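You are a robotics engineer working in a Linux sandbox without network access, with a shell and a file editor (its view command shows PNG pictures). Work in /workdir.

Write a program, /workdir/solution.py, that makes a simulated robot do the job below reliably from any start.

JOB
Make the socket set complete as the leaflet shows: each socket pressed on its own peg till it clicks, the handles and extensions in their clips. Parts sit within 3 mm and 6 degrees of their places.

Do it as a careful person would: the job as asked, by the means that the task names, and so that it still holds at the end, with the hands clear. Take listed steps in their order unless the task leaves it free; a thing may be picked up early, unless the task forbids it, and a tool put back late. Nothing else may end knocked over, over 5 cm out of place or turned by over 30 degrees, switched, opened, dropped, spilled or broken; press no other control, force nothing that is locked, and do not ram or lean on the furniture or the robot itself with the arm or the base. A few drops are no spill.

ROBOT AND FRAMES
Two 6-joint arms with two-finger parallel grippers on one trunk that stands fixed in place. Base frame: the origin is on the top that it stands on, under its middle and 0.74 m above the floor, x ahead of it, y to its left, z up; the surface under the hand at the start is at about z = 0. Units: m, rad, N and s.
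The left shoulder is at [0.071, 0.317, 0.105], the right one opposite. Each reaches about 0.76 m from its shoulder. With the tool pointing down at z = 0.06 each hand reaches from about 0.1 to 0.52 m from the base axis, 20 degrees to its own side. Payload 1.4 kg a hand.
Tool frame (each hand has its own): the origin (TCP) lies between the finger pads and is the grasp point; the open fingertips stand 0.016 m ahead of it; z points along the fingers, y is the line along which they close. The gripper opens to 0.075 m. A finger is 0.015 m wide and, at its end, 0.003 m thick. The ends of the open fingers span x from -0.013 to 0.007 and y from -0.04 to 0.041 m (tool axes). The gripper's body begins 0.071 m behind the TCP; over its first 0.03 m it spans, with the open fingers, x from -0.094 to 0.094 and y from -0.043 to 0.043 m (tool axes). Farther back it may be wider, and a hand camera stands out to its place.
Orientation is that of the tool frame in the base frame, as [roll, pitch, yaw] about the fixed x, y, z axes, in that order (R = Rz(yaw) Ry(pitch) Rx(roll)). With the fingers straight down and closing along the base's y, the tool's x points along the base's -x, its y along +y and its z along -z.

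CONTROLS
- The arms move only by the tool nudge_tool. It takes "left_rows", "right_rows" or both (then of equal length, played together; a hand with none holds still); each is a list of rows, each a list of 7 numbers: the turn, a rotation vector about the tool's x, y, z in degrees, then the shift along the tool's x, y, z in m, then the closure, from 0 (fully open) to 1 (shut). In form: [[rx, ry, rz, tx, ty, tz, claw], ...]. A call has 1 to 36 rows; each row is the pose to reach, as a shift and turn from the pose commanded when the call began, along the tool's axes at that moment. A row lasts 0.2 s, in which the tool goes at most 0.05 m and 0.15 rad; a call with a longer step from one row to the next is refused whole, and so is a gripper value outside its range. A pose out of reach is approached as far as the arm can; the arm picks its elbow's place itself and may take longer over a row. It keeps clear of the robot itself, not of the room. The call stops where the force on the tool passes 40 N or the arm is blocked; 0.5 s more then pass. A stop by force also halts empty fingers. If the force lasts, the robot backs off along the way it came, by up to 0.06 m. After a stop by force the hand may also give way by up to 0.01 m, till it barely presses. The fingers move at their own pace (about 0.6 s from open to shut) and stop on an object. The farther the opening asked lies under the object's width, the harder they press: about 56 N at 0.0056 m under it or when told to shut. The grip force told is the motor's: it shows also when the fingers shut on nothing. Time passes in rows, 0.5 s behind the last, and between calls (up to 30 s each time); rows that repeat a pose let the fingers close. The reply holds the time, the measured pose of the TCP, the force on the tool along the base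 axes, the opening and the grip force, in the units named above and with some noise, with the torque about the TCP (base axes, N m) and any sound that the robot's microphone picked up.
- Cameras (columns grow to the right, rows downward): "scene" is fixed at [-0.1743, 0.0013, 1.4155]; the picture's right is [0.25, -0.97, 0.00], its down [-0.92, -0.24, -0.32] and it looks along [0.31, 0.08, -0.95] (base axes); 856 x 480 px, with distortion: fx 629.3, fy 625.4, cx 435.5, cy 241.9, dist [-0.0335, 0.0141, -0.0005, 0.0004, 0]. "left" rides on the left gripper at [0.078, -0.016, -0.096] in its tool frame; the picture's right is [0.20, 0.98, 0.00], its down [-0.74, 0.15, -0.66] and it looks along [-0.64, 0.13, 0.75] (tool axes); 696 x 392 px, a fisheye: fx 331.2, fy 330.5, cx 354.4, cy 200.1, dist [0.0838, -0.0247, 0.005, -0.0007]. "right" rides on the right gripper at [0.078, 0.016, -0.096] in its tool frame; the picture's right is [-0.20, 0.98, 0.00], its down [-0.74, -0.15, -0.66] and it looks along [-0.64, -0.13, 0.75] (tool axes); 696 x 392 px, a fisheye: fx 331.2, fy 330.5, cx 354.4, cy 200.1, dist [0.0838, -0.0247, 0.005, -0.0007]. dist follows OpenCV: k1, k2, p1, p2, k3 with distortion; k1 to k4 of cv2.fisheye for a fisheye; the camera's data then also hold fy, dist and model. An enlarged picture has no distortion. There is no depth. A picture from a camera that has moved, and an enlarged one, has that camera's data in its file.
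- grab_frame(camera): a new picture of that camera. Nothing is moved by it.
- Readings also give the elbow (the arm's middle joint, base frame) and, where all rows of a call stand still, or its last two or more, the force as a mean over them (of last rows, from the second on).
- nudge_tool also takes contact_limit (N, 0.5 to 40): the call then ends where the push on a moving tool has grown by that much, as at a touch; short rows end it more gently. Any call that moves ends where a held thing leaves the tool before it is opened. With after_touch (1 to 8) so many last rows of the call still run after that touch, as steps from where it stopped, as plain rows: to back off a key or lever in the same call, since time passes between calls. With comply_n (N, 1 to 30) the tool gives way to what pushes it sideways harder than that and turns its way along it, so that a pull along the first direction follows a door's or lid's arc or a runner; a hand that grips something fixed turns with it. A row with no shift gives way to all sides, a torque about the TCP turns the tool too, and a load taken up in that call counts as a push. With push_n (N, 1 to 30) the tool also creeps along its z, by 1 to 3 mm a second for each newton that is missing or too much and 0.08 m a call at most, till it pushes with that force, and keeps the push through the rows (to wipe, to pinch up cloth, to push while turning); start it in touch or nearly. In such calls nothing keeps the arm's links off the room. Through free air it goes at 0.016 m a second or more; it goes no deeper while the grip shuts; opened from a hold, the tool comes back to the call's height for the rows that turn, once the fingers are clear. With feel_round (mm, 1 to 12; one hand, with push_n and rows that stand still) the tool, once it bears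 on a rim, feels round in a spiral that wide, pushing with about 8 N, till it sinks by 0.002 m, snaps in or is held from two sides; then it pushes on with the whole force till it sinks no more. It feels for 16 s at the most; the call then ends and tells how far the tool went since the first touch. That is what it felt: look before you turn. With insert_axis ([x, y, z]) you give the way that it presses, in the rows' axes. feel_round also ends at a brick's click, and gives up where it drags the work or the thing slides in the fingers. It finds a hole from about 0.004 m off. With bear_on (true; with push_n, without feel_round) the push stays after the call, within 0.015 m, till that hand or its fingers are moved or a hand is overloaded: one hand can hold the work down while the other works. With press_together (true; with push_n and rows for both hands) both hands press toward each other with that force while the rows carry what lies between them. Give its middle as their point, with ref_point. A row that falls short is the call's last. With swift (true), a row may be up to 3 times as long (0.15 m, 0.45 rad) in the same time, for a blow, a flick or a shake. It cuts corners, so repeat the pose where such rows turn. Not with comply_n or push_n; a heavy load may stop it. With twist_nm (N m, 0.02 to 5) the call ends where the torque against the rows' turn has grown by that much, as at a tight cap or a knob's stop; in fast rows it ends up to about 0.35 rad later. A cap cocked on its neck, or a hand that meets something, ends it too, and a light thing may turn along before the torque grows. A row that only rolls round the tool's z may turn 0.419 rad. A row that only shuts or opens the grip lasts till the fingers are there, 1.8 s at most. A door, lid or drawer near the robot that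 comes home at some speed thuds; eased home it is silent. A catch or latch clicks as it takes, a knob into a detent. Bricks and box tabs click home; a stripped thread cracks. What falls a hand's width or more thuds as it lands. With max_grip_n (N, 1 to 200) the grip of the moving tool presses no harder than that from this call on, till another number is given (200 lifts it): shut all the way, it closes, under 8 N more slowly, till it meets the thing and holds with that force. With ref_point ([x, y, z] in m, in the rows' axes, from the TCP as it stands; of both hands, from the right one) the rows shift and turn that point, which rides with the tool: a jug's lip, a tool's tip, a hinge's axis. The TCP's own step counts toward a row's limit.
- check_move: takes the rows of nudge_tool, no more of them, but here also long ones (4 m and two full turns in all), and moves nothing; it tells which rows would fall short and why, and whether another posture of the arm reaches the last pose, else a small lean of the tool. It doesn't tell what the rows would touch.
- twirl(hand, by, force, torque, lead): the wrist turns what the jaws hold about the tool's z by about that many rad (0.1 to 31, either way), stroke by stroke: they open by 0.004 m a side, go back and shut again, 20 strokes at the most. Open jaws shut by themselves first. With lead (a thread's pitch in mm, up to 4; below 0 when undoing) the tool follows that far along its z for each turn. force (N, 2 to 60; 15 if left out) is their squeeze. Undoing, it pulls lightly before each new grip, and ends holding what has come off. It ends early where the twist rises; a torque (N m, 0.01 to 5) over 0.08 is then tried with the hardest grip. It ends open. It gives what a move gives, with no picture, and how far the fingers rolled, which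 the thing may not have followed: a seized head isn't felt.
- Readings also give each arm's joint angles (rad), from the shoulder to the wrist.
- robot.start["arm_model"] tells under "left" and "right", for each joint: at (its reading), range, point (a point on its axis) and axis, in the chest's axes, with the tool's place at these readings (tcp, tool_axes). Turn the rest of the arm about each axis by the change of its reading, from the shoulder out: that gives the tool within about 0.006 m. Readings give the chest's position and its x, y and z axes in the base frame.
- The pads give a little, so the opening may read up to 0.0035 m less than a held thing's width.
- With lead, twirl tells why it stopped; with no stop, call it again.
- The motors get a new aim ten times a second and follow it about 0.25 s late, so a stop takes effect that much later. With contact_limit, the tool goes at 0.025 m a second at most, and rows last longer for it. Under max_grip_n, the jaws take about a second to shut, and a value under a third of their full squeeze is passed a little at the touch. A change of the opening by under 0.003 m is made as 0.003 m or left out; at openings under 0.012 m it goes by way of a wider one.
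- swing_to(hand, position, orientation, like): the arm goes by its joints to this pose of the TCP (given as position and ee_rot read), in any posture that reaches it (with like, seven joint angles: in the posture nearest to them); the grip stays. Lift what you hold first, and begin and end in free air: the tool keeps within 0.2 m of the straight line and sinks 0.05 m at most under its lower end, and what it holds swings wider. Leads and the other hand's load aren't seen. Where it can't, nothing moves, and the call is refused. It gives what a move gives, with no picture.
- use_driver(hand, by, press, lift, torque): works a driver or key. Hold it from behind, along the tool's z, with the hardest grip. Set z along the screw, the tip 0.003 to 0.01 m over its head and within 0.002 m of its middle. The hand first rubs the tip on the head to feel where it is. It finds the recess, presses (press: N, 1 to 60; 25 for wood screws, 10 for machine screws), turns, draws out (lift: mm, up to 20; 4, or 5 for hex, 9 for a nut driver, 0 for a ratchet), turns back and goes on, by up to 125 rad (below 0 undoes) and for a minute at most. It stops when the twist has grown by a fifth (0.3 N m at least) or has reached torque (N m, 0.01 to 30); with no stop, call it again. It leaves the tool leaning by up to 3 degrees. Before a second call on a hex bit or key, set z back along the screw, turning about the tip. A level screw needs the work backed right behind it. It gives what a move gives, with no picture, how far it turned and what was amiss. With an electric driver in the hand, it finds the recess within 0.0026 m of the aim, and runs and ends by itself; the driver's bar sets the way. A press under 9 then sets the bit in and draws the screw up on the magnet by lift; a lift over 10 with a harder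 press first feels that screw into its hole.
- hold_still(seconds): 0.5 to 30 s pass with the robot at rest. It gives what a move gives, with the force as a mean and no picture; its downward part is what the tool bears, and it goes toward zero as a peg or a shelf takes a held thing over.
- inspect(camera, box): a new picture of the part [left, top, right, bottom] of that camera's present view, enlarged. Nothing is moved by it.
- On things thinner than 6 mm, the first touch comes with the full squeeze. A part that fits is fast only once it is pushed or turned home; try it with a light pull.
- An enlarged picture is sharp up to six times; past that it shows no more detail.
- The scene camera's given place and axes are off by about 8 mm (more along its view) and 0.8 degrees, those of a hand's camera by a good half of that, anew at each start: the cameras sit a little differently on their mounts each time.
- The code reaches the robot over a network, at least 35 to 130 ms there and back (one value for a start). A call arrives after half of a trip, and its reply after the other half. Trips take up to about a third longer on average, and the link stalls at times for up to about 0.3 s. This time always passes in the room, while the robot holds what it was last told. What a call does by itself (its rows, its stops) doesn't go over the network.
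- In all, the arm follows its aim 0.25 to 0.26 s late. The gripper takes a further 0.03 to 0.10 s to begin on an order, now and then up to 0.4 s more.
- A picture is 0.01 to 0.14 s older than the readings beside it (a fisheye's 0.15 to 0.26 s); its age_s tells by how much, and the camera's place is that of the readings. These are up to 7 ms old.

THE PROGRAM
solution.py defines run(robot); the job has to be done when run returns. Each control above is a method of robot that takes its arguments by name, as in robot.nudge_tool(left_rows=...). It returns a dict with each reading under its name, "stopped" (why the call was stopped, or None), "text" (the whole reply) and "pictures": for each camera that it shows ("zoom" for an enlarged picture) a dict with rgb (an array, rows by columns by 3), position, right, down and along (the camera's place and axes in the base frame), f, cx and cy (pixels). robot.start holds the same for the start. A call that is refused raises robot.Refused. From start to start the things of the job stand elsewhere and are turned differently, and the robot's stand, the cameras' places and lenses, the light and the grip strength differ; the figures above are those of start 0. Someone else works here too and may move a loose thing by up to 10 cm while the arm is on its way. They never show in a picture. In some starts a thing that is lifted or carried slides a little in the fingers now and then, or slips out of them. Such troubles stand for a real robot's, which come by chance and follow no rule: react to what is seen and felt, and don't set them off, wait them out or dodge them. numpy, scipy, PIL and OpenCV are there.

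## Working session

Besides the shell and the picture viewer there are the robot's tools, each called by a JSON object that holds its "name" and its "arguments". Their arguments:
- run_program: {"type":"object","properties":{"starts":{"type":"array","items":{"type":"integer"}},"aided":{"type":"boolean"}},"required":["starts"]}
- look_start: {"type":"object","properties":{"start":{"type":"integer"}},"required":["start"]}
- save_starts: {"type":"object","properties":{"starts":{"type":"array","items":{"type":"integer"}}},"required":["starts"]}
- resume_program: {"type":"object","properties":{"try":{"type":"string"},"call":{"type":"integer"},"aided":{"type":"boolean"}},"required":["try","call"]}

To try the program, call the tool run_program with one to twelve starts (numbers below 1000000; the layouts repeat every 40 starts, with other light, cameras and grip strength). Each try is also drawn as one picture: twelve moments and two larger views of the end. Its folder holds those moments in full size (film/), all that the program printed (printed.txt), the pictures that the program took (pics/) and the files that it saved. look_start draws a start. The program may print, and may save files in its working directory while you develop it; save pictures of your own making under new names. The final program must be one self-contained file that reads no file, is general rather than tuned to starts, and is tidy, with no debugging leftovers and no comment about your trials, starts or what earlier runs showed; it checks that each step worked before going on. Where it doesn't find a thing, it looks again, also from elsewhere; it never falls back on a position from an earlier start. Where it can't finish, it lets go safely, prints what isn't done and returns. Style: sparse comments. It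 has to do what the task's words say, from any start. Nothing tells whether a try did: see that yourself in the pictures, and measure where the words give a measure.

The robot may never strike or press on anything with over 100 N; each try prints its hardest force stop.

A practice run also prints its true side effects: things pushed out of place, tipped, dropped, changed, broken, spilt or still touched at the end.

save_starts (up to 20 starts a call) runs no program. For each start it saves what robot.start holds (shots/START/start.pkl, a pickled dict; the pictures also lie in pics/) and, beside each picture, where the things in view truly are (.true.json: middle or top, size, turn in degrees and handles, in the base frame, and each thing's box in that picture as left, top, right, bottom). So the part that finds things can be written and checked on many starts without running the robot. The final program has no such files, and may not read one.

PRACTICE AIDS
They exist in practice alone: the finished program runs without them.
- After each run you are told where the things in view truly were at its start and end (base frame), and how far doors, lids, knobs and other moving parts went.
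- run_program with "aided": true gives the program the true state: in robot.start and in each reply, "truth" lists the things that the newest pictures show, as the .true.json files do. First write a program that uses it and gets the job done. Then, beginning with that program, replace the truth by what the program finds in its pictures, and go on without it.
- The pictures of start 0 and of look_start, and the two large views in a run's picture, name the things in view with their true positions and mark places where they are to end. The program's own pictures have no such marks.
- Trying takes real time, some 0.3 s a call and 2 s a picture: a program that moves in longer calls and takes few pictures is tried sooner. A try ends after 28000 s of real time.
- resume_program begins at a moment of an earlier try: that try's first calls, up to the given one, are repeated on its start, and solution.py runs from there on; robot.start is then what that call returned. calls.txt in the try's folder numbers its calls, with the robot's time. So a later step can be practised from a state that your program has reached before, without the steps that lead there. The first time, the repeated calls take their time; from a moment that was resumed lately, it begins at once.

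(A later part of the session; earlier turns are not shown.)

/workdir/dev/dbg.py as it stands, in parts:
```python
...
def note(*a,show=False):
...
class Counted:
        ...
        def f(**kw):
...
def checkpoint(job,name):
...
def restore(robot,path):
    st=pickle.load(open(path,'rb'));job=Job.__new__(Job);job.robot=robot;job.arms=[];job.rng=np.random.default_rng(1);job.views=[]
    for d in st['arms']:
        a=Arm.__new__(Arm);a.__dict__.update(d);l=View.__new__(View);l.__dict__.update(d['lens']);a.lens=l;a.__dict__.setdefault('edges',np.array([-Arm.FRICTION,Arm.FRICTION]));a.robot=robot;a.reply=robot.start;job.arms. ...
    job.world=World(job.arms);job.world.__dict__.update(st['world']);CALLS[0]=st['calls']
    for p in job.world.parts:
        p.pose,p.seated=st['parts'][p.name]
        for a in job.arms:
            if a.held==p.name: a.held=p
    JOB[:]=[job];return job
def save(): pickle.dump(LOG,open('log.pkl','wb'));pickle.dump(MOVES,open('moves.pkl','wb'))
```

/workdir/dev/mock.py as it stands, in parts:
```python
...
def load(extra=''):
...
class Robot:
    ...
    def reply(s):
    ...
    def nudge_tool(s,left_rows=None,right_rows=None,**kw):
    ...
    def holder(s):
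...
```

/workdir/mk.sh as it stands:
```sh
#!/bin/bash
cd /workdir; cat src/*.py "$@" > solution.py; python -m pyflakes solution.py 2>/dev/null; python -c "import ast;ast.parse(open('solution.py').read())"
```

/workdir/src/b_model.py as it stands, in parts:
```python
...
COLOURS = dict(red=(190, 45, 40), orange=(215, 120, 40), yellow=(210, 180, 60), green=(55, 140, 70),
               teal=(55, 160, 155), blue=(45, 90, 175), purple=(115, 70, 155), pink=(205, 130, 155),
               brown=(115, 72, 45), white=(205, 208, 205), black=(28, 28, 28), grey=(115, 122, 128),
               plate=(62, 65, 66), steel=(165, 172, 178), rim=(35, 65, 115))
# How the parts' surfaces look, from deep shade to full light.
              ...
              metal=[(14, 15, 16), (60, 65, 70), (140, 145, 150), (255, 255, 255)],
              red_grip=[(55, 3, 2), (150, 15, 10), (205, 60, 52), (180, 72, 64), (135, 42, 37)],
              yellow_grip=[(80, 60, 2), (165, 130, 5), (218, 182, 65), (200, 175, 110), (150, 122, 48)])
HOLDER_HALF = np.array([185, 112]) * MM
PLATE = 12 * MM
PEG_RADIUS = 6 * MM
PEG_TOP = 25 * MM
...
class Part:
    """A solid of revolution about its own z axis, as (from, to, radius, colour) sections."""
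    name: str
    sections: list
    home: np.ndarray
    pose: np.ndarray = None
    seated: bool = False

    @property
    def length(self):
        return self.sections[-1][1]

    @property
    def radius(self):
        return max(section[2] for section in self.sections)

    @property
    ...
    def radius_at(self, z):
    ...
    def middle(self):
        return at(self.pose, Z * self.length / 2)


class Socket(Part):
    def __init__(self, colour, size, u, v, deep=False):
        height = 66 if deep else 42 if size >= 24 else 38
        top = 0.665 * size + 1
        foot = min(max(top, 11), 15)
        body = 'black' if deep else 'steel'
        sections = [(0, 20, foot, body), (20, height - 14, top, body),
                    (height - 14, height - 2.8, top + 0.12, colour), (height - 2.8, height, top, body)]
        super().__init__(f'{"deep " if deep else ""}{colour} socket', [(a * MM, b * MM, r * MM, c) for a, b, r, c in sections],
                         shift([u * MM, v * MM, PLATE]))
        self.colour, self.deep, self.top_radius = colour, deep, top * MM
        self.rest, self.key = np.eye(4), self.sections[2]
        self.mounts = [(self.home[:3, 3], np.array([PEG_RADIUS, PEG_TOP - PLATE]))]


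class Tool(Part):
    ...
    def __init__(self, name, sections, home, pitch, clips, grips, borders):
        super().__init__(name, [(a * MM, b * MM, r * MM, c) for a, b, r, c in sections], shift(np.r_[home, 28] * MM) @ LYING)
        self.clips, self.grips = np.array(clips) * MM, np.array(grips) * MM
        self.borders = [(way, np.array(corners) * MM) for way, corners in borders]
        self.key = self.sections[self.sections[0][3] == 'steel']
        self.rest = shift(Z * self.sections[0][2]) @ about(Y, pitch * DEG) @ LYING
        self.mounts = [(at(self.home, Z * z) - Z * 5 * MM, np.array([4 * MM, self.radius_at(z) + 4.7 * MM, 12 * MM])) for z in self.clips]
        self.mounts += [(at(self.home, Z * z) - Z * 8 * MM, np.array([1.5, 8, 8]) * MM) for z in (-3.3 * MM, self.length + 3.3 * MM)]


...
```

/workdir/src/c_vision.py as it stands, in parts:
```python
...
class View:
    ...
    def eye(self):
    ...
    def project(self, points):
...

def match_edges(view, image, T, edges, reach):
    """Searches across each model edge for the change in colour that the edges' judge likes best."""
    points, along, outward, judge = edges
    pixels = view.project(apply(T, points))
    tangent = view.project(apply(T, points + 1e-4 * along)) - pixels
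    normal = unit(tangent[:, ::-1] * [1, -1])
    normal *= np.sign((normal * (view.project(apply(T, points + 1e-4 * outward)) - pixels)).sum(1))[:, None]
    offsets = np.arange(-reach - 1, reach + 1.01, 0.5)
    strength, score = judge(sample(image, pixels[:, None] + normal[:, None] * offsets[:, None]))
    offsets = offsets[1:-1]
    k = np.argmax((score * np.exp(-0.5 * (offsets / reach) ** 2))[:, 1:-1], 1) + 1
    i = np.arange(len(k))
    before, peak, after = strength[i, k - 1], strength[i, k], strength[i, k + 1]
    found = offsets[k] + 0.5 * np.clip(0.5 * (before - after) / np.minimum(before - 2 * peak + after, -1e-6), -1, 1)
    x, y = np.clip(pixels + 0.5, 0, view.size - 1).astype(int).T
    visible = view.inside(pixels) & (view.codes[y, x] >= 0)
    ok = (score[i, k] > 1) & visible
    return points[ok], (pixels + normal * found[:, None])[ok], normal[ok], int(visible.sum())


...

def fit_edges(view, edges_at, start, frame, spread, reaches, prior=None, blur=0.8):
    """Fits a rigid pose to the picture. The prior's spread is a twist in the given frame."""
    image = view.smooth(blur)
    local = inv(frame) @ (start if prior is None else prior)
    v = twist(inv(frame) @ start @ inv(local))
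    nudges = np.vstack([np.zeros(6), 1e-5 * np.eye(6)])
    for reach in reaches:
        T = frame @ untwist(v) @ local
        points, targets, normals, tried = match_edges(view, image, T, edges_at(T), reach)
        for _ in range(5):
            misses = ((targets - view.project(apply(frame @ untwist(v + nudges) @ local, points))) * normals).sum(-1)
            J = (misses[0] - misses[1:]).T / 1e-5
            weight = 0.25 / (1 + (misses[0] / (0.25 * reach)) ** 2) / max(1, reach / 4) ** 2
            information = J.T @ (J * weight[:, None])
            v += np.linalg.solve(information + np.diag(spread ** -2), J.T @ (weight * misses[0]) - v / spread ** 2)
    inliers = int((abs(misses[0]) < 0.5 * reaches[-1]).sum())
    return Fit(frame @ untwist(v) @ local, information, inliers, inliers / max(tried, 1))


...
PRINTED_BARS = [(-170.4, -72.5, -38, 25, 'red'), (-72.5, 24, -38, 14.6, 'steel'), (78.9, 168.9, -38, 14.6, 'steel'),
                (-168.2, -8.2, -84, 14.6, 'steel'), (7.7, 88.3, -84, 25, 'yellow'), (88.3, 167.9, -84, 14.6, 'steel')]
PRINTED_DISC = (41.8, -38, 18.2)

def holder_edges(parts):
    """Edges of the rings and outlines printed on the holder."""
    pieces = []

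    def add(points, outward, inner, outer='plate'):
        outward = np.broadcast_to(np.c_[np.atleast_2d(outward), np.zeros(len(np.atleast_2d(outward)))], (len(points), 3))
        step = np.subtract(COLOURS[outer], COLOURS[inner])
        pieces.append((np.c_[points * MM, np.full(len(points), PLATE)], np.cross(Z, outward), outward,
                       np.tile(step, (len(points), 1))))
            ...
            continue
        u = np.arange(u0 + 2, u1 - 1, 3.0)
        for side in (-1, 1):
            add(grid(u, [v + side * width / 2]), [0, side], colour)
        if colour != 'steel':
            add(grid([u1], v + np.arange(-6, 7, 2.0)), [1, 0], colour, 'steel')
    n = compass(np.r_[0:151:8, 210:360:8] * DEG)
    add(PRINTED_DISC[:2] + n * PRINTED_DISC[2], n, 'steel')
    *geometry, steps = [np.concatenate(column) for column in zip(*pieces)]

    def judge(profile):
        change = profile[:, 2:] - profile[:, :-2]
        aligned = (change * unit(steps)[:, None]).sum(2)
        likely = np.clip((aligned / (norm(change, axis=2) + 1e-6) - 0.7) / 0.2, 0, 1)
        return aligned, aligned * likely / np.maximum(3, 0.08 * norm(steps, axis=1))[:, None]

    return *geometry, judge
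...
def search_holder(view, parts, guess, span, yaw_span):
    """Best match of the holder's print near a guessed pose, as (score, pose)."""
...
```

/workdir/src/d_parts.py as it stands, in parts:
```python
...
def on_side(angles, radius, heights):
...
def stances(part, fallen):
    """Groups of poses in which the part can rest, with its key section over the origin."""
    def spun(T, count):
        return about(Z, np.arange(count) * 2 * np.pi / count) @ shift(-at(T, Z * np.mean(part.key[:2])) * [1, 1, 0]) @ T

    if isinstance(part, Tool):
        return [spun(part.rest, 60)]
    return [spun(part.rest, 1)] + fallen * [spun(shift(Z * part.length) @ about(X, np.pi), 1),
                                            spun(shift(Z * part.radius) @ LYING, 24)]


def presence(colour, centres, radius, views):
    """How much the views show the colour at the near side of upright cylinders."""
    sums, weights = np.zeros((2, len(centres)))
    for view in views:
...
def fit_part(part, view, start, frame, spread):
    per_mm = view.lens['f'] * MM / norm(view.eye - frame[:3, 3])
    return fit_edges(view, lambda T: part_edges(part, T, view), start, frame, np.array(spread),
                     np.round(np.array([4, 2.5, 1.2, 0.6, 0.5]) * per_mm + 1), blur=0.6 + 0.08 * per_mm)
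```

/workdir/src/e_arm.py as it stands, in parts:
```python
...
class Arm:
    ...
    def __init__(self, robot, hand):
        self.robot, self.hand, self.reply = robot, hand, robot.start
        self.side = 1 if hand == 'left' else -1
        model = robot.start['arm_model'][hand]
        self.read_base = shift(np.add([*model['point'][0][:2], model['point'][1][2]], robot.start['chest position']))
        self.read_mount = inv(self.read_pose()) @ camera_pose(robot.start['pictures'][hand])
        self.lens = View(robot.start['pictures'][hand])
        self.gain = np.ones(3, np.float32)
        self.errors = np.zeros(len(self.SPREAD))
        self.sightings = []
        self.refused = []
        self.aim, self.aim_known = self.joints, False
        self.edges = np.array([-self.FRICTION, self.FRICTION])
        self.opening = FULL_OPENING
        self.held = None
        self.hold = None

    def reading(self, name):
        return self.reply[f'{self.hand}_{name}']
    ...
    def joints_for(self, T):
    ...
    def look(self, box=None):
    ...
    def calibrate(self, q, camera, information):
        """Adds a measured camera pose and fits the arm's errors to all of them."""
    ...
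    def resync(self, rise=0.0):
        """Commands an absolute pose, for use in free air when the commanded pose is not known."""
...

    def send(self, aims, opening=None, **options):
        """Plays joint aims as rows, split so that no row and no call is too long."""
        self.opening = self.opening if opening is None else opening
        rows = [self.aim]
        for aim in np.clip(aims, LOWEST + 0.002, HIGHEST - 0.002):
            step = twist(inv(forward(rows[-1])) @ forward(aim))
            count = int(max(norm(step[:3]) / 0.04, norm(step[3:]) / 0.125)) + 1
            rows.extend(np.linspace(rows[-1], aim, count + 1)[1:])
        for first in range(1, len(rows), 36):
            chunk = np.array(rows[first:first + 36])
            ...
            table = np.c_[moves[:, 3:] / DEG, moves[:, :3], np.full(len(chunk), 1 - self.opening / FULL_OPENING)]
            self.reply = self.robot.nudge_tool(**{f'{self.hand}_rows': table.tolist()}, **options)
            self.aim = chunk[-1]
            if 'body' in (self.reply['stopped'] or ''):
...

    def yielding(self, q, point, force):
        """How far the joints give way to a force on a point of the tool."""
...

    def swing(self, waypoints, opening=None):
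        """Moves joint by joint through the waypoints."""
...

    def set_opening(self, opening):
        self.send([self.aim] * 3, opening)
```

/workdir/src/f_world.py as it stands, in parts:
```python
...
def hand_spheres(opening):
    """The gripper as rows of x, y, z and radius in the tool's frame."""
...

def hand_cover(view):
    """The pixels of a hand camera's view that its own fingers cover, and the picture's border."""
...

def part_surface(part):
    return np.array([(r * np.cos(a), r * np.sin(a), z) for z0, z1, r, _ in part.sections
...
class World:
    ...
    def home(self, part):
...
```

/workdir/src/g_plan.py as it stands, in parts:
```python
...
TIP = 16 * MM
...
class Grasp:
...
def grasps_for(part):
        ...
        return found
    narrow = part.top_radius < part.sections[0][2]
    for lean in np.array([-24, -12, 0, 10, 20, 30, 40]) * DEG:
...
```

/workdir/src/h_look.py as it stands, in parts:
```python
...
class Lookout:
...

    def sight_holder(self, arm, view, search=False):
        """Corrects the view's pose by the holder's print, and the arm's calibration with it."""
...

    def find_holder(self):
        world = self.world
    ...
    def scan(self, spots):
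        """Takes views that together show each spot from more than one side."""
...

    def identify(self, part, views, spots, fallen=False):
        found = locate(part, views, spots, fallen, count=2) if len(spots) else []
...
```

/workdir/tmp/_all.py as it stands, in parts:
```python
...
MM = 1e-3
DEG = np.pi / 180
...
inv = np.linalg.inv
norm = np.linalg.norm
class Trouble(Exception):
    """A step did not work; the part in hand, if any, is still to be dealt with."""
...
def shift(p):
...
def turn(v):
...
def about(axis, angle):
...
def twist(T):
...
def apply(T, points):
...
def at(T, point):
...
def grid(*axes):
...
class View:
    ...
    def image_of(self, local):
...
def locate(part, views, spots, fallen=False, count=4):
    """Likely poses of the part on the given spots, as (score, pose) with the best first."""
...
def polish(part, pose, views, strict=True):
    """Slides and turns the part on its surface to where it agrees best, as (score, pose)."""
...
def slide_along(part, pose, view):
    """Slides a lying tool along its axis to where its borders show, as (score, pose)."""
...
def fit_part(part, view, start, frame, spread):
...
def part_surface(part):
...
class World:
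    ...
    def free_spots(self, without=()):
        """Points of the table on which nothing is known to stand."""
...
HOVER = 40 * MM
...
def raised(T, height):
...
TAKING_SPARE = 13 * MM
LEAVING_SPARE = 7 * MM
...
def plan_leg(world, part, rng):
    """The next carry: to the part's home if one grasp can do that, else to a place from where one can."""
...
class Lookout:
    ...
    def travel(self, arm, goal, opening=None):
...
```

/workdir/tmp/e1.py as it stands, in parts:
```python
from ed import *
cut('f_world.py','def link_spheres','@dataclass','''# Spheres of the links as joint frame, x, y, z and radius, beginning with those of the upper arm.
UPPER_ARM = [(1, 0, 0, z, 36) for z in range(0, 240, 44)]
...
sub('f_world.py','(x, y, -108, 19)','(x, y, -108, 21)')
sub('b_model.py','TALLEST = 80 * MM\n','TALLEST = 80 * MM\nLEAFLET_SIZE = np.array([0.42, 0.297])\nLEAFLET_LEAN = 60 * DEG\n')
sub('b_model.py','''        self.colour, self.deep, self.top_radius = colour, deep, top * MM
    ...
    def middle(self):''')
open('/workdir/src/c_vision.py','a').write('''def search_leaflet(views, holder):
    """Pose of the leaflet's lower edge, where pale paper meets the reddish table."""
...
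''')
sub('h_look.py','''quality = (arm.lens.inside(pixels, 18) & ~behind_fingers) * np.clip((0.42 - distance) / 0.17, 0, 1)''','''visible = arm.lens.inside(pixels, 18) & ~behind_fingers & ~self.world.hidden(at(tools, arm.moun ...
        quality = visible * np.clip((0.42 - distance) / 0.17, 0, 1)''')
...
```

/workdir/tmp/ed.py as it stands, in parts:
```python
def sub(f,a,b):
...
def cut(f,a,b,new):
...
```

```bash
cd /workdir && python - <<'E'
import sys;sys.path.insert(0,'tmp')
from ed import *
sub('b_model.py',"rim=(35, 65, 115))","rim=(35, 65, 115), table=(135, 95, 85))")
sub('b_model.py',"(180, 72, 64), (135, 42, 37)]","(180, 72, 64), (135, 42, 37), (105, 22, 21)]")
sub('b_model.py',"PEG_RADIUS = 6","RIM_TOP, RIM_WIDTH = 16 * MM, 3.7 * MM\nPEG_RADIUS = 6")
cut('c_vision.py',"def holder_edges(parts):","    *geometry, steps =",'''def holder_edges(parts, eye):
    """Edges of the holder's rim and of the rings and outlines printed on it, for an eye in the holder's frame."""
    pieces = []

    def add(points, outward, inner, outer='plate', height=PLATE):
        outward = np.broadcast_to(np.pad(np.atleast_2d(outward), ((0, 0), (0, 1))), (len(points), 3))
        step = np.subtract(COLOURS[outer], COLOURS[inner])
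        pieces.append((np.c_[points * MM, np.full(len(points), height)], np.cross(Z, outward), outward,
                       np.tile(step, (len(points), 1))))

    def compass(angles):
        return np.c_[np.cos(angles), np.sin(angles)]

    for part in parts:
        if isinstance(part, Socket):
            radius = max(part.top_radius / MM, 11) + 0.7
            n = compass(np.linspace(0, 2 * np.pi, int(2.5 * radius), endpoint=False))
            for side in (-1, 1):
                add(part.home[:2, 3] / MM + n * (radius + 1.5 * side), n * side, part.colour)
    for u0, u1, v, width, colour in PRINTED_BARS:
        u = np.arange(u0 + 2, u1 - 1, 3.0)
        for side in (-1, 1):
            add(grid(u, [v + side * width / 2]), [0, side], colour)
        if colour != 'steel':
            add(grid([u1], v + np.arange(-6, 7, 2.0)), [1, 0], colour, 'steel')
    n = compass(np.r_[0:151:8, 210:360:8] * DEG)
    add(PRINTED_DISC[:2] + n * PRINTED_DISC[2], n, 'steel')
    for n in np.array([[1, 0], [-1, 0], [0, 1], [0, -1]]):
        half, span = abs(n) @ HOLDER_HALF, abs(n[::-1]) @ HOLDER_HALF - 0.008
        line = np.outer(np.arange(-span, span, 0.004), n[::-1])
        add((line + n * half) / MM, n, 'rim', 'table', 0 if eye[:2] @ n > half else RIM_TOP)
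        half -= RIM_WIDTH
        add((line + n * half) / MM, -n, 'rim', 'plate', RIM_TOP if eye[:2] @ n > half else PLATE)
''')
sub('c_vision.py',"    *geometry, steps =    *geometry, steps =","    *geometry, steps =") if open('src/c_vision.py').read().count('*geometry, steps =')>1 else None
sub('c_vision.py',"def match_edges(view, image, T, edges, reach):","def match_edges(view, image, covered, T, edges, reach):")
sub('c_vision.py',"(view.codes[y, x] >= 0)","~covered[y, x]")
sub('c_vision.py',"reaches, prior=None, blur=0.8):","reaches, covered, blur=0.8):")
sub('c_vision.py',"""    local = inv(frame) @ (start if prior is None else prior)
    v = twist(inv(frame) @ start @ inv(local))
""","""    local, v = inv(frame) @ start, np.zeros(6)
""")
sub('c_vision.py',"match_edges(view, image, T, edges_at","match_edges(view, image, covered, T, edges_at")
sub('d_parts.py',"per_mm + 1), blur","per_mm + 1), view.codes < 0, blur")
cut('f_world.py',"def hand_cover(view):","def part_surface",'''def silhouette(view, solids, grow):
    """The pixels that convex solids, given by their points, cover."""
    mask = np.zeros(view.size[::-1], np.uint8)
    for points in solids:
        cv2.fillConvexPoly(mask, cv2.convexHull(np.clip(view.project(points), -5e3, 5e3).astype(np.int32)), 1)
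    return cv2.dilate(mask, np.ones((2 * grow + 1,) * 2, np.uint8)) > 0


def hand_cover(view):
    """The pixels of a hand camera's view that its own fingers cover, and the picture's border."""
    points = hand_spheres(view.opening)[:, :3]
    solids = [points[(side * points[:, 1] > 0) & (points[:, 2] > low) & (points[:, 2] < high)]
              for side in (-1, 1) for low, high in ((-0.021, 0.02), (-0.06, -0.019))]
    solids.append(grid([-0.09, 0.007], np.linspace(-0.045, 0.045, 5), [-0.064, -0.075]))
    mask = silhouette(view, [apply(view.tool, solid) for solid in solids], 4)
    return np.pad(mask[3:-3, 3:-3], 3, constant_values=True)


def part_solids(part, pose):
    """The part as short cylinders."""
    return [apply(pose, on_side(range(0, 360, 30), r, z)) for z0, z1, r, _ in part.sections
            for ends in [np.linspace(z0, z1, int((z1 - z0) / 0.04) + 2)] for z in zip(ends, ends[1:])]


''')
cut('h_look.py',"    def sight_holder(","    def find_holder",'''    def fit_holder(self, arm, view, start, loose):
        poses = {part: view.tool @ arm.hold if part is arm.held else part.pose for part in self.world.parts}
        solids = [solid for part, pose in poses.items() if pose is not None for solid in part_solids(part, pose)]
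        spread, reaches = ((0.03, 0.1), (20, 12, 8, 5, 3, 2, 2)) if loose else ((0.003, 0.012), (8, 5, 3, 2))
        fit = fit_edges(view, lambda T: holder_edges(self.world.parts, at(inv(T), view.eye)), start, view.tool,
                        np.repeat(spread, 3), reaches, silhouette(view, solids, 3) | (view.codes < 0))
        note('   holder', loose, fit.inliers, fit.share, (inv(view.tool) @ fit.pose @ inv(self.world.holder) @ view.tool)[:3, 3] / MM)
        return fit if fit.inliers > (300 if loose else 60) and fit.share > 0.45 else None

    def sight_holder(self, arm, view, search=False):
        """Corrects the view's pose by the holder's print, and the arm's calibration with it."""
        world = self.world
        start = search_holder(view, world.parts, world.holder, 0.07, 10 * DEG)[1] if search else world.holder
        fit = self.fit_holder(arm, view, start, search)
        if fit is None:
            return False
        view.pose = world.holder @ inv(fit.pose) @ view.pose
        view.tool = view.pose @ inv(arm.mount)
        arm.calibrate(view.joints, view.pose, fit.information)
        return True

''')
sub('e_arm.py',"    def swing(self",'''    def settle(self, goal, point, tolerance, tries=5):
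        """Repeats the move until a point of the tool is near enough to where the goal has it."""
        for _ in range(tries):
            self.line(goal)
            miss = at(self.pose, point) - at(goal, point)
            note('     in', miss / MM)
            if norm(miss * [1, 1, 0.6]) < tolerance:
                break

    def swing(self''')
cut('g_plan.py',"    if isinstance(part, Tool):\n        for along","    narrow =",'''    if isinstance(part, Tool):
        for along, flip, tilt, roll in grid(part.grips, [0, np.pi], np.array([0, 15, 28]) * DEG, np.array([0, -12, 12]) * DEG):
            radius = part.radius_at(along)
            beyond = at(part.rest, Z * along)[2] - 6 * MM * tilt - abs(roll) * (radius + 6 * MM) - 0.5 * MM
            tool = (about(Z, roll) @ shift(Z * along) @ about(Y, -np.pi / 2) @ about(Z, flip)
                    @ shift(Z * min(beyond, 11 * MM)) @ about(Y, -tilt) @ shift(-Z * TIP))
            found.append(Grasp(inv(tool), 2 * radius, 12 * abs(roll) + 3 * abs(tilt - 15 * DEG)))
        return found
''')
E
grep -n "steps =" src/c_vision.py; grep -n "def find_holder\|def swing\|def part_surface\|narrow =" src/*.py; cat tmp/ed.py
```

```text
145:    *geometry, steps = [np.concatenate(column) for column in zip(*pieces)]
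src/e_arm.py:181:    def swing(self, waypoints, opening=None):
src/f_world.py:41:def part_surface(part):
src/g_plan.py:29:    narrow = part.top_radius < part.sections[0][2]
src/h_look.py:77:    def find_holder(self):
def sub(f,a,b):
    f='/workdir/src/'+f if '/' not in f else f
    s=open(f).read();assert a in s,(f,a);open(f,'w').write(s.replace(a,b))
def cut(f,a,b,new):
    f='/workdir/src/'+f;s=open(f).read();i=s.index(a);j=s.index(b,i) if b else len(s);open(f,'w').write(s[:i]+new+s[j:])
```

```bash
cd /workdir && cat > src/i_job.py <<'E'
# ---------------------------------------------------------------- the job

def aligned(actual, wanted, along):
    """The smallest motion that brings a part's axis, and the point so far along it, to where they are wanted."""
    swing = np.cross(actual[:3, 2], wanted[:3, 2])
    return shift(at(wanted, Z * along)) @ turn(swing) @ shift(-at(actual, Z * along))


class Job(Lookout):
    def spot(self, part, view):
        """Corrects the part's pose from a close view."""
        score, pose = polish(part, part.pose, [view], strict=False)
        ends = 1.0
        if isinstance(part, Tool):
            ends, pose = slide_along(part, pose, view)
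        note('spot', part.name, score, ends, (pose - part.pose)[:3, 3] / MM)
        if score < 0.3 or ends < 0.2:
            part.lose()
            raise Trouble(f'the {part.name} is no longer where it was')
        part.pose = pose

    def pick(self, part, leg):
        arm, grip = leg.arm, inv(part.pose) @ leg.source
        self.travel(arm, arm.joints_for(raised(leg.source, HOVER)), leg.grasp.width + TAKING_SPARE)
        self.spot(part, arm.look())
        arm.settle(raised(part.pose @ grip, 10 * MM), Z * TIP, 2 * MM, 3)
        arm.line(part.pose @ grip, learn=False)
        if isinstance(part, Tool):
            ends, pose = slide_along(part, part.pose, arm.look())
            note('  ends', ends, (pose - part.pose)[:3, 3] / MM)
            part.pose = pose if ends > 0.3 else part.pose
        arm.set_opening(0)
        width = arm.reading('gripper_width')
        hold = inv(arm.pose) @ part.pose
        note('  width', arm.hand, (width - leg.grasp.width) / MM, (inv(leg.grasp.hold) @ hold)[:3, 3] / MM, twist(leg.grasp.hold)[3:] / DEG)
        if abs(width + 1.2 * MM - leg.grasp.width) > 4 * MM:
            part.lose()
            raise Trouble(f'missed the {part.name}')
        centred = hold.copy()
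        centred[1, 2:] = 0, 0
        arm.held, arm.hold = part, aligned(hold, centred, at(inv(hold), Z * TIP)[2]) @ hold
        arm.line(raised(arm.pose, HOVER))

    def measure_hold(self, arm):
        part = arm.held
        if isinstance(part, Tool):
            return
        pixels = arm.lens.image_of(apply(inv(arm.mount) @ arm.hold, part_surface(part)))
        view = arm.look(np.r_[np.maximum(pixels.min(0) - 15, 0), np.minimum(pixels.max(0) + 15, arm.lens.size)])
        fit = fit_part(part, view, view.tool @ arm.hold, view.tool @ shift(Z * 0.008), [3 * MM, 1.5 * MM, 2 * MM, 0.01, 0.012, 0.01])
        hold = inv(view.tool) @ fit.pose
        note('  hold', fit.inliers, fit.share, twist(hold @ inv(arm.hold))[3:] / DEG, (hold - arm.hold)[:3, 3] / MM)
        arm.hold = hold

    def sight_part(self, arm):
        """The held part's pose, by sight of the holder."""
        view = arm.look()
        self.sight_holder(arm, view)
        compare(self, arm.held, view.tool @ arm.hold)
        return view.tool @ arm.hold

    def line_up(self, arm):
        """Brings the held part just over its mount; gives the tool's pose with the part at home."""
        part = arm.held
        home = self.world.home(part)
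        self.measure_hold(arm)
        arm.line(raised(aligned(arm.pose @ arm.hold, home, part.datum) @ arm.pose, part.clearance + 5 * MM))
        goal = aligned(self.sight_part(arm), home, part.datum) @ arm.pose
        arm.settle(raised(goal, part.clearance), at(arm.hold, Z * part.datum), 1.2 * MM, 6)
        return goal

    def press(self, arm, goal):
        """Pushes down ever harder until the part clicks home."""
        point = at(arm.hold, Z * arm.held.datum)
        aim = arm.aim
        for force in (10, 18, 25):
            if arm.clicked:
                break
            arm.push(aim, point, force)
            note('  push', force, (at(arm.pose, point) - at(goal, point)) / MM, arm.reading('ft_force'))
        arm.relax(aim)
        return arm.clicked

    def release(self, arm, spare):
        arm.set_opening(arm.reading('gripper_width') + spare + 1.5 * MM)
        arm.held = None
        arm.line(raised(arm.pose, HOVER))

    def seat(self, part, leg):
        arm = leg.arm
        self.travel(arm, arm.joints_for(raised(leg.target, HOVER)))
        for attempt in range(3):
            goal = self.line_up(arm)
            arm.clicked = False
            arm.line(goal, step=0.004, learn=False)
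            point = at(arm.hold, Z * arm.held.datum)
            note('  down', (at(arm.pose, point) - at(goal, point)) / MM, arm.reading('ft_force'))
            ok = self.press(arm, goal)
            self.sight_part(arm)
            if ok:
                break
            arm.line(raised(goal, HOVER))
        else:
            raise Trouble(f'the {part.name} does not click home')
        part.pose, part.seated = self.world.home(part), True
        self.release(arm, LEAVING_SPARE)
        arm.look()
        compare(self, part, part.pose)

    def set_down(self, part, leg):
        arm = leg.arm
        self.travel(arm, arm.joints_for(raised(leg.target, HOVER)))
        self.measure_hold(arm)
        goal = aligned(arm.pose @ arm.hold, leg.rest, part.length / 2) @ arm.pose
        arm.settle(raised(goal, 8 * MM), Z * TIP, 3 * MM, 2)
        arm.line(raised(goal, -2.5 * MM), learn=False)
        part.pose = leg.rest
        self.release(arm, TAKING_SPARE)


E
python - <<'E'
import sys;sys.path.insert(0,'tmp')
from ed import *
sub('b_model.py',"    seated: bool = False\n","    seated: bool = False\n    last_seen: np.ndarray = None\n")
sub('b_model.py',"""        return at(self.pose, Z * self.length / 2)
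""","""        return at(self.pose, Z * self.length / 2)

    def lose(self):
        self.last_seen, self.pose, self.seated = self.middle, None, False
""")
sub('b_model.py',"        self.rest, self.key = np.eye(4), self.sections[2]\n","        self.rest, self.key = np.eye(4), self.sections[2]\n        self.datum, self.clearance = 0.0, 17 * MM\n")
sub('b_model.py',"        self.key = self.sections[self","        self.datum, self.clearance = self.clips.mean(), 16 * MM\n        self.key = self.sections[self")
sub('e_arm.py',"        self.hold = None\n","        self.hold = None\n        self.clicked = False\n")
sub('e_arm.py',"""            self.reply = self.robot.nudge_tool(**{f'{self.hand}_rows': table.tolist()}, **options)
""","""            self.nudge(table, **options)
""")
sub('e_arm.py',"    def send(self",'''    def nudge(self, rows, **options):
        self.reply = self.robot.nudge_tool(**{f'{self.hand}_rows': np.asarray(rows, float).tolist()}, **options)
        self.clicked |= any('snap' in line or 'click' in line for line in self.reply['text'].splitlines() if 'heard' in line)

    def send(self''')
sub('e_arm.py',"    def set_opening(self",'''    def push(self, aim, point, force):
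        """Presses a point of the tool straight down, by aiming past where the arm rests."""
        try:
            self.send([aim + self.yielding(self.joints, point, -Z * force)] * 2)
        except Trouble:
            self.resync()

    def relax(self, aim):
        self.send([aim] * 2)

    def set_opening(self''')
sub('dev/dbg.py',"a.lens=l;","a.lens=l;a.clicked=False;a.aim_known=False;")
open('dev/dbg.py','a').write('''
def true_of(part):
    return next((t for t in TRUTH if t['name'] in(part.name,part.name.replace(' socket','-banded socket'))),None)
def compare(job,part,pose):
    t=true_of(part);H=next((t for t in TRUTH if 'holder' in t['name']),None)
    if H: compare.H=shift(np.array(H['centre'])*[1,1,0])@about(Z,H['yaw']*DEG)
    c=Z*part.length/2;mine=at(inv(job.world.holder)@pose,c)-at(part.home,c)
    if t and hasattr(compare,'H'): note('   VS est',mine/MM,'true',(at(inv(compare.H),t['centre'])-at(part.home,c))/MM,'tilt',t['tilt'],'yaw',t['yaw'])
    else: note('   VS est',mine/MM)
''')
E
cat > dev/x1.py <<'E'
def run(robot):
    t=time.time();robot=Counted(robot)
    try:
        job=restore(robot,'/workdir/runs/022_start73/ck_113.pkl');w=job.world
        for k,part in enumerate(w.parts[16:]):
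            for _ in range(3):
                if part.seated: break
                leg=plan_leg(w,part,job.rng)
                job.pick(part,leg)
                if leg.rest is not None: job.set_down(part,leg);continue
                try: job.seat(part,leg)
                except Trouble as e:
                    note(str(e));leg.rest,leg.target=part.pose,leg.source;job.set_down(part,leg);break
            checkpoint(job,part.name)
        note(str([k for k in leg.arm.reply]))
    except Exception: print(traceback.format_exc()[-500:])
    save();print('real',time.time()-t)
E
./mk.sh dev/dbg.py dev/x1.py
```

```text
(no output)
```

{"name": "resume_program", "arguments": {"try": "022_start73", "call": 113, "aided": true}}

```text
start 73: the program ran to its end; ended at 197 s after 8 calls; force stops 0; side effects: none; picture: runs/028_start73/film.png
truly, at the start (base frame, m): socket holder middle [0.267, 0.081, 0.018], turned -85.0 degrees; ratchet handle middle [0.305, 0.546, 0.017], turned 2.0 degrees; short extension middle [0.426, -0.207, 0.01], turned -97.0 degrees; long extension middle [0.312, -0.335, 0.009], turned 0.0 degrees; spinner handle middle [0.483, 0.327, 0.013], turned -108.0 degrees; red-banded socket middle [0.154, 0.337, 0.021], turned -78.0 degrees; orange-banded socket middle [0.115, -0.16, 0.021], turned 26.0 degrees; yellow-banded socket middle [0.221, 0.313, 0.021], turned 80.0 degrees; green-banded socket middle [0.281, -0.234, 0.021], turned 95.0 degrees; teal-banded socket middle [0.453, 0.485, 0.019], turned -106.0 degrees; blue-banded socket middle [0.178, -0.164, 0.019], turned -95.0 degrees; purple-banded socket middle [0.24, 0.48, 0.019], turned -5.0 degrees; pink-banded socket middle [0.371, -0.164, 0.019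], turned 126.0 degrees; brown-banded socket middle [0.309, 0.415, 0.019], turned -20.0 degrees; white-banded socket middle [0.181, -0.256, 0.019], turned -55.0 degrees; black-banded socket middle [0.196, 0.447, 0.019], turned 127.0 degrees
truly, at the end (base frame, m): socket holder middle [0.267, 0.081, 0.018], turned -85.0 degrees; ratchet handle middle [0.31, 0.549, 0.017], turned -2.0 degrees; short extension middle [0.426, -0.207, 0.01], turned -97.0 degrees; long extension middle [0.312, -0.335, 0.009], turned 0.0 degrees; spinner handle middle [0.483, 0.327, 0.013], turned -108.0 degrees; red-banded socket middle [0.154, 0.337, 0.021], turned -78.0 degrees; orange-banded socket middle [0.115, -0.16, 0.021], turned 26.0 degrees; yellow-banded socket middle [0.221, 0.313, 0.021], turned 80.0 degrees; green-banded socket middle [0.281, -0.234, 0.021], turned 95.0 degrees; blue-banded socket middle [0.178, -0.164, 0.019], turned -95.0 degrees; purple-banded socket middle [0.24, 0.48, 0.019], turned -5.0 degrees; pink-banded socket middle [0.371, -0.164, 0.019], turned 126.0 degrees; brown-banded socket middle [0.309, 0.415, 0.019], turned -20.0 degrees; white-banded socket middle [0.181, -0.256, 0.019], turned -55.0 degrees; black-banded socket middle [0.196, 0.447, 0.019], turned 127.0 degrees; grey-banded socket middle [0.275, -0.281, 0.019], turned 99.0 degrees
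   self.send(aims + aims[-1:], opening, **options)
    ~~~~~~~~~^^^^^^^^^^^^^^^^^^^^^^^^^^^^^^^^^^^^^^
  File "solution.py", line 1526, in _s
    try: _send(self,aims,opening,**o)
         ~~~~~^^^^^^^^^^^^^^^^^^^^^^^
  File "solution.py", line 800, in send
    raise Trouble(f'the {self.hand} arm stopped: {self.reply["stopped"] or "short of its aim"}')
<run_path>.Trouble: the left arm stopped: stopped in row 6 (left hand): the held thing left the tool; the commanded pose is now the measured one

real 4.801899194717407
```

```bash
cd /workdir && cut -c1-400 runs/028_start73/notes.txt | head -150
```

```text
116 spot ratchet handle 0.78 0.77 [2.1, -2.0, 0.0]
117      in [0.8, -0.2, 0.3]
119   ends 0.62 [0.7, 0.0, -0.0]
120   width left -0.6 [-1.3, 0.7, 1.4] [109.6, 0.0, -142.8]
121     TEXT nudge_tool stopped in row 6 (left hand): the held thing left the tool; the commanded pose is now the measured one
```

```bash
cd /workdir && ls runs/028_start73/film runs/028_start73/pics | tail -22 | tr '\n' ' '; python tmp/m7.py 028_start73 116,119 'ratchet handle'; python - <<'E'
import pickle,numpy as np
np.set_printoptions(linewidth=200,suppress=True,precision=1)
for m in pickle.load(open('runs/028_start73/moves.pkl','rb')): print(m['call'],(m['q']-m['q0'])*1e3,(m['a']-m['q'])*1e3,m['sag']*1e3,m['F'])
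E
```

```text
runs/028_start73/film: 00_184s.png 01_184s.png 02_184s.png 03_195s.png 04_195s.png 05_195s.png 06_195s.png 07_195s.png 08_195s.png 09_197s.png 10_197s.png 11_197s.png  runs/028_start73/pics: 138_left.json 138_left.png 141_left.json 141_left.png 144_left.json 144_left.png 115 [ 204.   -50.8  324.1 -115.2  467.2 1600.8] [  6.1 -20.5  12.4  -6.   13.2  16.9] [0. 0. 0. 0. 0. 0.] [6.1, 4.0, 0.7]
117 [ -16.8   36.3   65.4 -103.   -13.2  -32.7] [ -4.9   9.8  23.1 -16.7  -8.3  -9.7] [0. 0. 0. 0. 0. 0.] [-0.3, 1.2, 2.9]
118 [  8.5   3.5  33.7 -40.3   7.6  20. ] [  7.3  16.   18.9 -17.5  14.5   9.5] [0. 0. 0. 0. 0. 0.] [-0.5, -0.1, 2.6]
120 [ 0.6  0.2  0.1 -1.   0.7  0.5] [  6.7  15.7  18.8 -16.5  13.8   9. ] [0. 0. 0. 0. 0. 0.] [-0.2, -1.3, 4.4]
121 [  -0.6  -61.4 -139.3  153.6    3.7    0.1] [0. 0. 0. 0. 0. 0.] [ 0.  20.7 21.8  9.3 -5.9 -0. ] [-0.2, -0.3, 0.1]
```

View /workdir/tmp/a.png

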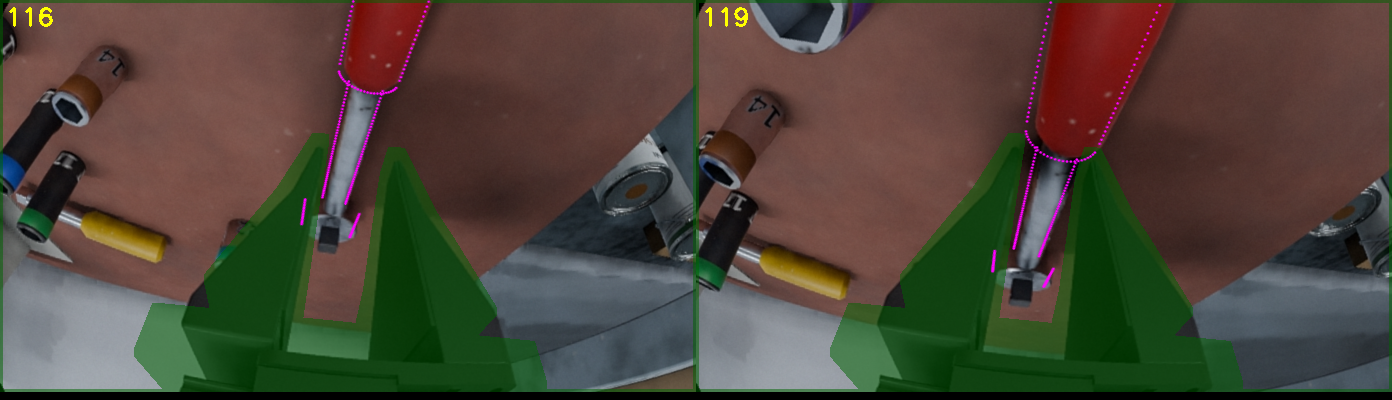

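```bash
cd /workdir && python - <<'E'
import sys;sys.path.insert(0,'tmp')
from ed import *
sub('e_arm.py',"""if 'heard' in line)
""","""if 'heard' in line)
        if self.held and self.reading('gripper_width') < self.width - 4 * MM or 'left the tool' in (self.reply['stopped'] or ''):
            self.aim, self.aim_known = self.joints, False
            part, self.held = self.held, None
            if part:
                part.pose = self.pose @ self.hold
                part.lose(fallen=True)
            raise Trouble(f'something slipped out of the {self.hand} hand')
""")
sub('e_arm.py',"        self.clicked = False\n","        self.width = 0.0\n        self.clicked = False\n")
sub('e_arm.py',"""        except Trouble:
            self.resync()
""","""        except Trouble:
            self.resync()
            if self.held is None:
                raise
""")
sub('b_model.py',"""    def lose(self):
        self.last_seen, self.pose, self.seated = self.middle, None, False
""","""    def lose(self, fallen=False):
        self.last_seen, self.pose, self.seated = self.middle, None, False
        self.fallen |= fallen
""")
sub('b_model.py',"    seated: bool = False\n","    seated: bool = False\n    fallen: bool = False\n")
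sub('i_job.py',"        arm.held, arm.hold = part, aligned","        arm.held, arm.width = part, width\n        arm.hold = aligned")
cut('h_look.py',"    def identify(",None,'''    def identify(self, part, views, spots):
        found = locate(part, views, spots, part.fallen, count=2) if len(spots) else []
        note('  identify', part.name, [f[0] * 10 for f in found])
        part.pose = found[0][1] if found and found[0][0] > 0.45 else None
        return part.pose is not None

    def find(self, part):
        """Looks for a part in widening circles."""
        views = []
        for radius in (0.13, 0.26, 2.0):
            spots = self.world.free_spots()
            if part.last_seen is not None:
                spots = spots[norm((spots - part.last_seen)[:, :2], axis=1) < radius + part.length / 3]
            views += self.scan(spots)
            if self.identify(part, views, spots):
                return
        raise Trouble(f'the {part.name} is not to be found')


''')
E
cat > dev/x1.py <<'E'
def run(robot):
    t=time.time();robot=Counted(robot)
    try:
        job=restore(robot,'/workdir/runs/022_start73/ck_113.pkl');w=job.world
        for k,part in enumerate(w.parts[16:]):
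            for j in range(4):
                if part.pose is None: job.find(part)
                leg=plan_leg(w,part,job.rng);arm=leg.arm;p0=part.pose
                try:
                    job.pick(part,leg);arm.look();note('   lifted',arm.reading('gripper_width')/MM,str(true_of(part)),at(arm.pose@arm.hold,Z*part.length/2)/MM)
                    arm.line(raised(arm.pose,.03));arm.look();note('   lifted',arm.reading('gripper_width')/MM,str(true_of(part)),at(arm.pose@arm.hold,Z*part.length/2)/MM)
                    leg.rest,leg.target=part.pose,leg.source;job.set_down(part,leg)
                except Trouble as e: note(str(e))
        note(str([k for k in leg.arm.reply if 'left' not in k and 'right' not in k]))
    except Exception: print(traceback.format_exc()[-500:])
    save();print('real',time.time()-t)
E
./mk.sh dev/dbg.py dev/x1.py
```

```text
(no output)
```

{"name": "resume_program", "arguments": {"try": "022_start73", "call": 113, "aided": true}}

```text
start 73: the program ran to its end; ended at 486 s after 255 calls; force stops 0; side effects: none; picture: runs/029_start73/film.png
truly, at the start (base frame, m): socket holder middle [0.267, 0.081, 0.018], turned -85.0 degrees; ratchet handle middle [0.305, 0.546, 0.017], turned 2.0 degrees; short extension middle [0.426, -0.207, 0.01], turned -97.0 degrees; long extension middle [0.312, -0.335, 0.009], turned 0.0 degrees; spinner handle middle [0.483, 0.327, 0.013], turned -108.0 degrees; red-banded socket middle [0.154, 0.337, 0.021], turned -78.0 degrees; orange-banded socket middle [0.115, -0.16, 0.021], turned 26.0 degrees; yellow-banded socket middle [0.221, 0.313, 0.021], turned 80.0 degrees; green-banded socket middle [0.281, -0.234, 0.021], turned 95.0 degrees; teal-banded socket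 middle [0.453, 0.485, 0.019], turned -106.0 degrees; blue-banded socket middle [0.178, -0.164, 0.019], turned -95.0 degrees; purple-banded socket middle [0.24, 0.48, 0.019], turned -5.0 degrees; pink-banded socket middle [0.371, -0.164, 0.019], turned 126.0 degrees; brown-banded socket middle [0.309, 0.415, 0.019], turned -20.0 degrees; white-banded socket middle [0.181, -0.256, 0.019], turned -55.0 degrees; black-banded socket middle [0.196, 0.447, 0.019], turned 127.0 degrees
truly, at the end (base frame, m): socket holder middle [0.267, 0.081, 0.018], turned -85.0 degrees; ratchet handle middle [0.301, 0.542, 0.017], turned 3.0 degrees; short extension middle [0.423, -0.207, 0.01], turned -96.0 degrees; long extension middle [0.308, -0.34, 0.009], turned 0.0 degrees; spinner handle middle [0.479, 0.33, 0.013], turned -105.0 degrees; red-banded socket middle [0.154, 0.337, 0.021], turned -78.0 degrees; orange-banded socket middle [0.115, -0.16, 0.021], turned 26.0 degrees; yellow-banded socket middle [0.221, 0.313, 0.021], turned 80.0 degrees; green-banded socket middle [0.281, -0.234, 0.021], turned 95.0 degrees; teal-banded socket middle [0.453, 0.485, 0.019], turned -106.0 degrees; blue-banded socket middle [0.178, -0.164, 0.019], turned -95.0 degrees; purple-banded socket middle [0.24, 0.48, 0.019], turned -5.0 degrees; pink-banded socket middle [0.371, -0.164, 0.019], turned 126.0 degrees; brown-banded socket middle [0.309, 0.415, 0.019], turned -20.0 degrees; white-banded socket middle [0.181, -0.256, 0.019], turned -55.0 degrees; black-banded socket middle [0.196, 0.447, 0.019], turned 127.0 degrees
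real 139.13208031654358
```

```bash
cd /workdir && grep -v ' in \[\|holder' runs/029_start73/notes.txt | sed "s/{'name.*'centre'//;s/'size'.*'yaw'//;s/'foot_top_z'//" | cut -c1-200 | head -150
```

```text
116 spot ratchet handle 0.78 0.77 [2.3, -2.5, 0.0]
120   ends 0.62 [0.7, 0.0, -0.0]
121   width left -0.6 [-0.8, 0.3, 1.3] [109.6, 0.0, -142.8]
123    lifted 14.4 : [0.307, 0.545, 0.057], : 3.0, 'tilt': 1, : [0.036, 0.077]} [314.7, 558.8, 50.2]
125    lifted 14.4 : [0.307, 0.546, 0.087], : 3.0, 'tilt': 1, : [0.067, 0.107]} [314.9, 558.7, 80.6]
132 spot ratchet handle 0.77 0.77 [0.3, -0.1, 0.0]
135   ends 0.67 [-1.2, -0.0, 0.0]
136   width left -0.6 [0.4, -0.5, -0.8] [109.6, 0.0, -142.8]
138    lifted 14.4 : [0.307, 0.544, 0.056], : 2.0, 'tilt': 1, : [0.036, 0.077]} [314.7, 557.1, 50.0]
140    lifted 14.4 : [0.309, 0.546, 0.086], : 2.0, 'tilt': 1, : [0.066, 0.106]} [316.9, 559.1, 79.3]
147 spot ratchet handle 0.79 0.78 [-1.8, -2.2, 0.1]
152   ends 0.68 [1.5, 0.1, -0.0]
153   width left -0.6 [-0.8, -0.1, 1.4] [109.6, 0.0, -142.8]
155    lifted 14.4 : [0.303, 0.544, 0.056], : 2.0, 'tilt': 1, : [0.036, 0.077]} [311.7, 557.7, 50.5]
157    lifted 14.4 : [0.303, 0.545, 0.086], : 2.0, 'tilt': 1, : [0.066, 0.106]} [312.4, 556.7, 80.0]
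164 spot ratchet handle 0.8 0.77 [-2.4, -1.4, 0.1]
167   ends 0.61 [0.5, 0.0, -0.0]
168   width left -0.6 [-1.1, -0.2, 1.5] [109.6, 0.0, -142.8]
170    lifted 14.4 : [0.301, 0.541, 0.057], : 3.0, 'tilt': 1, : [0.037, 0.077]} [309.1, 554.2, 50.6]
172    lifted 14.4 : [0.302, 0.541, 0.087], : 3.0, 'tilt': 1, : [0.067, 0.107]} [309.5, 554.2, 80.5]
182 spot short extension 0.86 0.83 [0.7, 2.1, 0.1]
185   ends 0.42 [0.1, 0.5, 0.0]
186   width right -1.2 [-1.1, 0.8, -1.2] [0.0, 105.0, 0.0]
188    lifted 14.8 : [0.424, -0.208, 0.047], : -97.0, 'tilt': 16, : [0.032, 0.062]} [430.6, -194.1, 45.2]
190    lifted 14.8 : [0.424, -0.208, 0.074], : -97.0, 'tilt': 16, : [0.059, 0.089]} [429.3, -194.0, 72.5]
197 spot short extension 0.86 0.84 [-1.8, -1.4, 0.1]
202   ends 0.38 [0.0, 0.0, 0.0]
203   width right -1.2 [-0.5, -1.0, 0.3] [0.0, 105.0, 0.0]
205    lifted 14.8 : [0.421, -0.208, 0.047], : -96.0, 'tilt': 15, : [0.032, 0.062]} [427.3, -195.7, 45.8]
207    lifted 14.8 : [0.421, -0.208, 0.078], : -96.0, 'tilt': 15, : [0.063, 0.093]} [426.3, -195.9, 76.5]
214 spot short extension 0.86 0.84 [-0.6, 1.1, 0.0]
217   ends 0.4 [-0.0, -0.2, -0.0]
218   width right -1.2 [1.9, -1.1, 0.7] [0.0, 105.0, 0.0]
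220    lifted 14.8 : [0.422, -0.208, 0.051], : -96.0, 'tilt': 14, : [0.036, 0.066]} [427.0, -195.1, 49.8]
222    lifted 14.8 : [0.422, -0.208, 0.081], : -96.0, 'tilt': 14, : [0.066, 0.096]} [427.3, -194.9, 79.9]
229 spot short extension 0.85 0.83 [1.2, -0.1, -0.0]
232   ends 0.37 [0.0, 0.2, 0.0]
233   width right -1.2 [1.0, -0.0, 0.3] [0.0, 105.0, 0.0]
235    lifted 14.4 : [0.425, -0.209, 0.045], : -96.0, 'tilt': 15, : [0.031, 0.06]} [431.1, -195.9, 46.5]
237    lifted 14.4 : [0.425, -0.209, 0.075], : -96.0, 'tilt': 15, : [0.061, 0.09]} [431.0, -195.7, 76.2]
246 spot spinner handle 0.8 0.77 [-0.2, 1.0, 0.0]
249   ends 0.46 [2.3, 7.2, -0.0]
250   width left -1.5 [2.0, -0.4, -8.0] [127.3, 0.0, -127.3]
252    lifted 24.5 : [0.478, 0.327, 0.048], : -108.0, 'tilt': 14, : [0.032, 0.064]} [486.4, 343.4, 47.6]
254    lifted 24.5 : [0.476, 0.327, 0.077], : -108.0, 'tilt': 14, : [0.06, 0.093]} [485.0, 343.1, 76.2]
262 spot spinner handle 0.79 0.75 [-4.5, -4.9, 0.0]
265   ends 0.37 [2.6, 8.6, -0.0]
266   width left -1.5 [0.2, 0.2, -7.6] [127.3, 0.0, -127.3]
268    lifted 24.5 : [0.48, 0.327, 0.052], : -106.0, 'tilt': 15, : [0.035, 0.068]} [488.7, 343.6, 50.7]
270    lifted 24.5 : [0.479, 0.326, 0.08], : -106.0, 'tilt': 15, : [0.063, 0.097]} [488.1, 343.1, 79.0]
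277 spot spinner handle 0.79 0.78 [-3.4, -8.4, 0.0]
280   ends 0.52 [2.5, 8.9, -0.0]
281   width left -1.5 [-1.6, 0.4, -8.6] [127.3, 0.0, -127.3]
283    lifted 24.5 : [0.48, 0.328, 0.05], : -105.0, 'tilt': 15, : [0.033, 0.066]} [488.8, 344.3, 49.1]
285    lifted 24.5 : [0.481, 0.328, 0.082], : -105.0, 'tilt': 15, : [0.065, 0.098]} [489.1, 344.4, 81.3]
292 spot spinner handle 0.8 0.74 [-4.5, -7.8, 0.0]
295   ends 0.4 [1.4, 5.1, -0.0]
296   width left -1.3 [0.0, -0.2, -5.9] [127.3, 0.0, -127.3]
298    lifted 24.7 : [0.479, 0.329, 0.051], : -105.0, 'tilt': 14, : [0.035, 0.068]} [486.5, 341.2, 50.5]
300    lifted 24.7 : [0.479, 0.328, 0.083], : -105.0, 'tilt': 15, : [0.066, 0.099]} [486.2, 341.0, 82.2]
309 spot long extension 0.84 0.6 [3.6, -0.7, -0.1]
312   ends 0.46 [2.0, -0.0, -0.1]
313   width right -1.0 [1.2, 0.7, 2.2] [127.3, 0.0, -127.3]
315    lifted 15.0 : [0.315, -0.338, 0.047], : 0.0, 'tilt': 13, : [0.033, 0.062]} [324.1, -325.1, 46.2]
317    lifted 15.0 : [0.315, -0.338, 0.076], : 0.0, 'tilt': 13, : [0.062, 0.09]} [323.8, -325.3, 74.7]
324 spot long extension 0.84 0.42 [-0.9, -1.8, -0.0]
327   ends 0.1 [1.2, -0.0, -0.0]
328   width right -1.0 [0.5, 0.6, 0.1] [109.6, 0.0, -142.8]
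330    lifted 15.0 : [0.311, -0.339, 0.05], : 0.0, 'tilt': 15, : [0.034, 0.065]} [321.0, -326.7, 48.3]
332    lifted 15.0 : [0.312, -0.339, 0.081], : 0.0, 'tilt': 14, : [0.065, 0.096]} [320.9, -328.1, 79.2]
339 spot long extension 0.86 0.42 [-2.7, -1.9, -0.0]
342   ends 0.09 [-1.5, 0.0, 0.0]
343   width right -1.0 [1.3, 0.7, -0.2] [109.6, 0.0, -142.8]
345    lifted 15.0 : [0.309, -0.339, 0.049], : -1.0, 'tilt': 14, : [0.034, 0.064]} [317.5, -328.0, 47.7]
347    lifted 15.0 : [0.31, -0.34, 0.079], : -1.0, 'tilt': 14, : [0.063, 0.094]} [318.2, -328.3, 77.6]
355 spot long extension 0.86 0.42 [-3.5, 1.2, -0.0]
358   ends 0.27 [0.7, -0.0, -0.0]
359   width right -1.0 [0.2, 0.5, 0.2] [109.6, 0.0, -142.8]
361    lifted 15.0 : [0.308, -0.338, 0.05], : -1.0, 'tilt': 15, : [0.034, 0.065]} [314.3, -325.6, 48.4]
363    lifted 15.0 : [0.309, -0.338, 0.079], : -1.0, 'tilt': 15, : [0.064, 0.095]} [314.1, -325.5, 78.3]
368 ['stopped', 'text', 'time', 'chest position', 'chest axes', 'truth', 'pictures']
```

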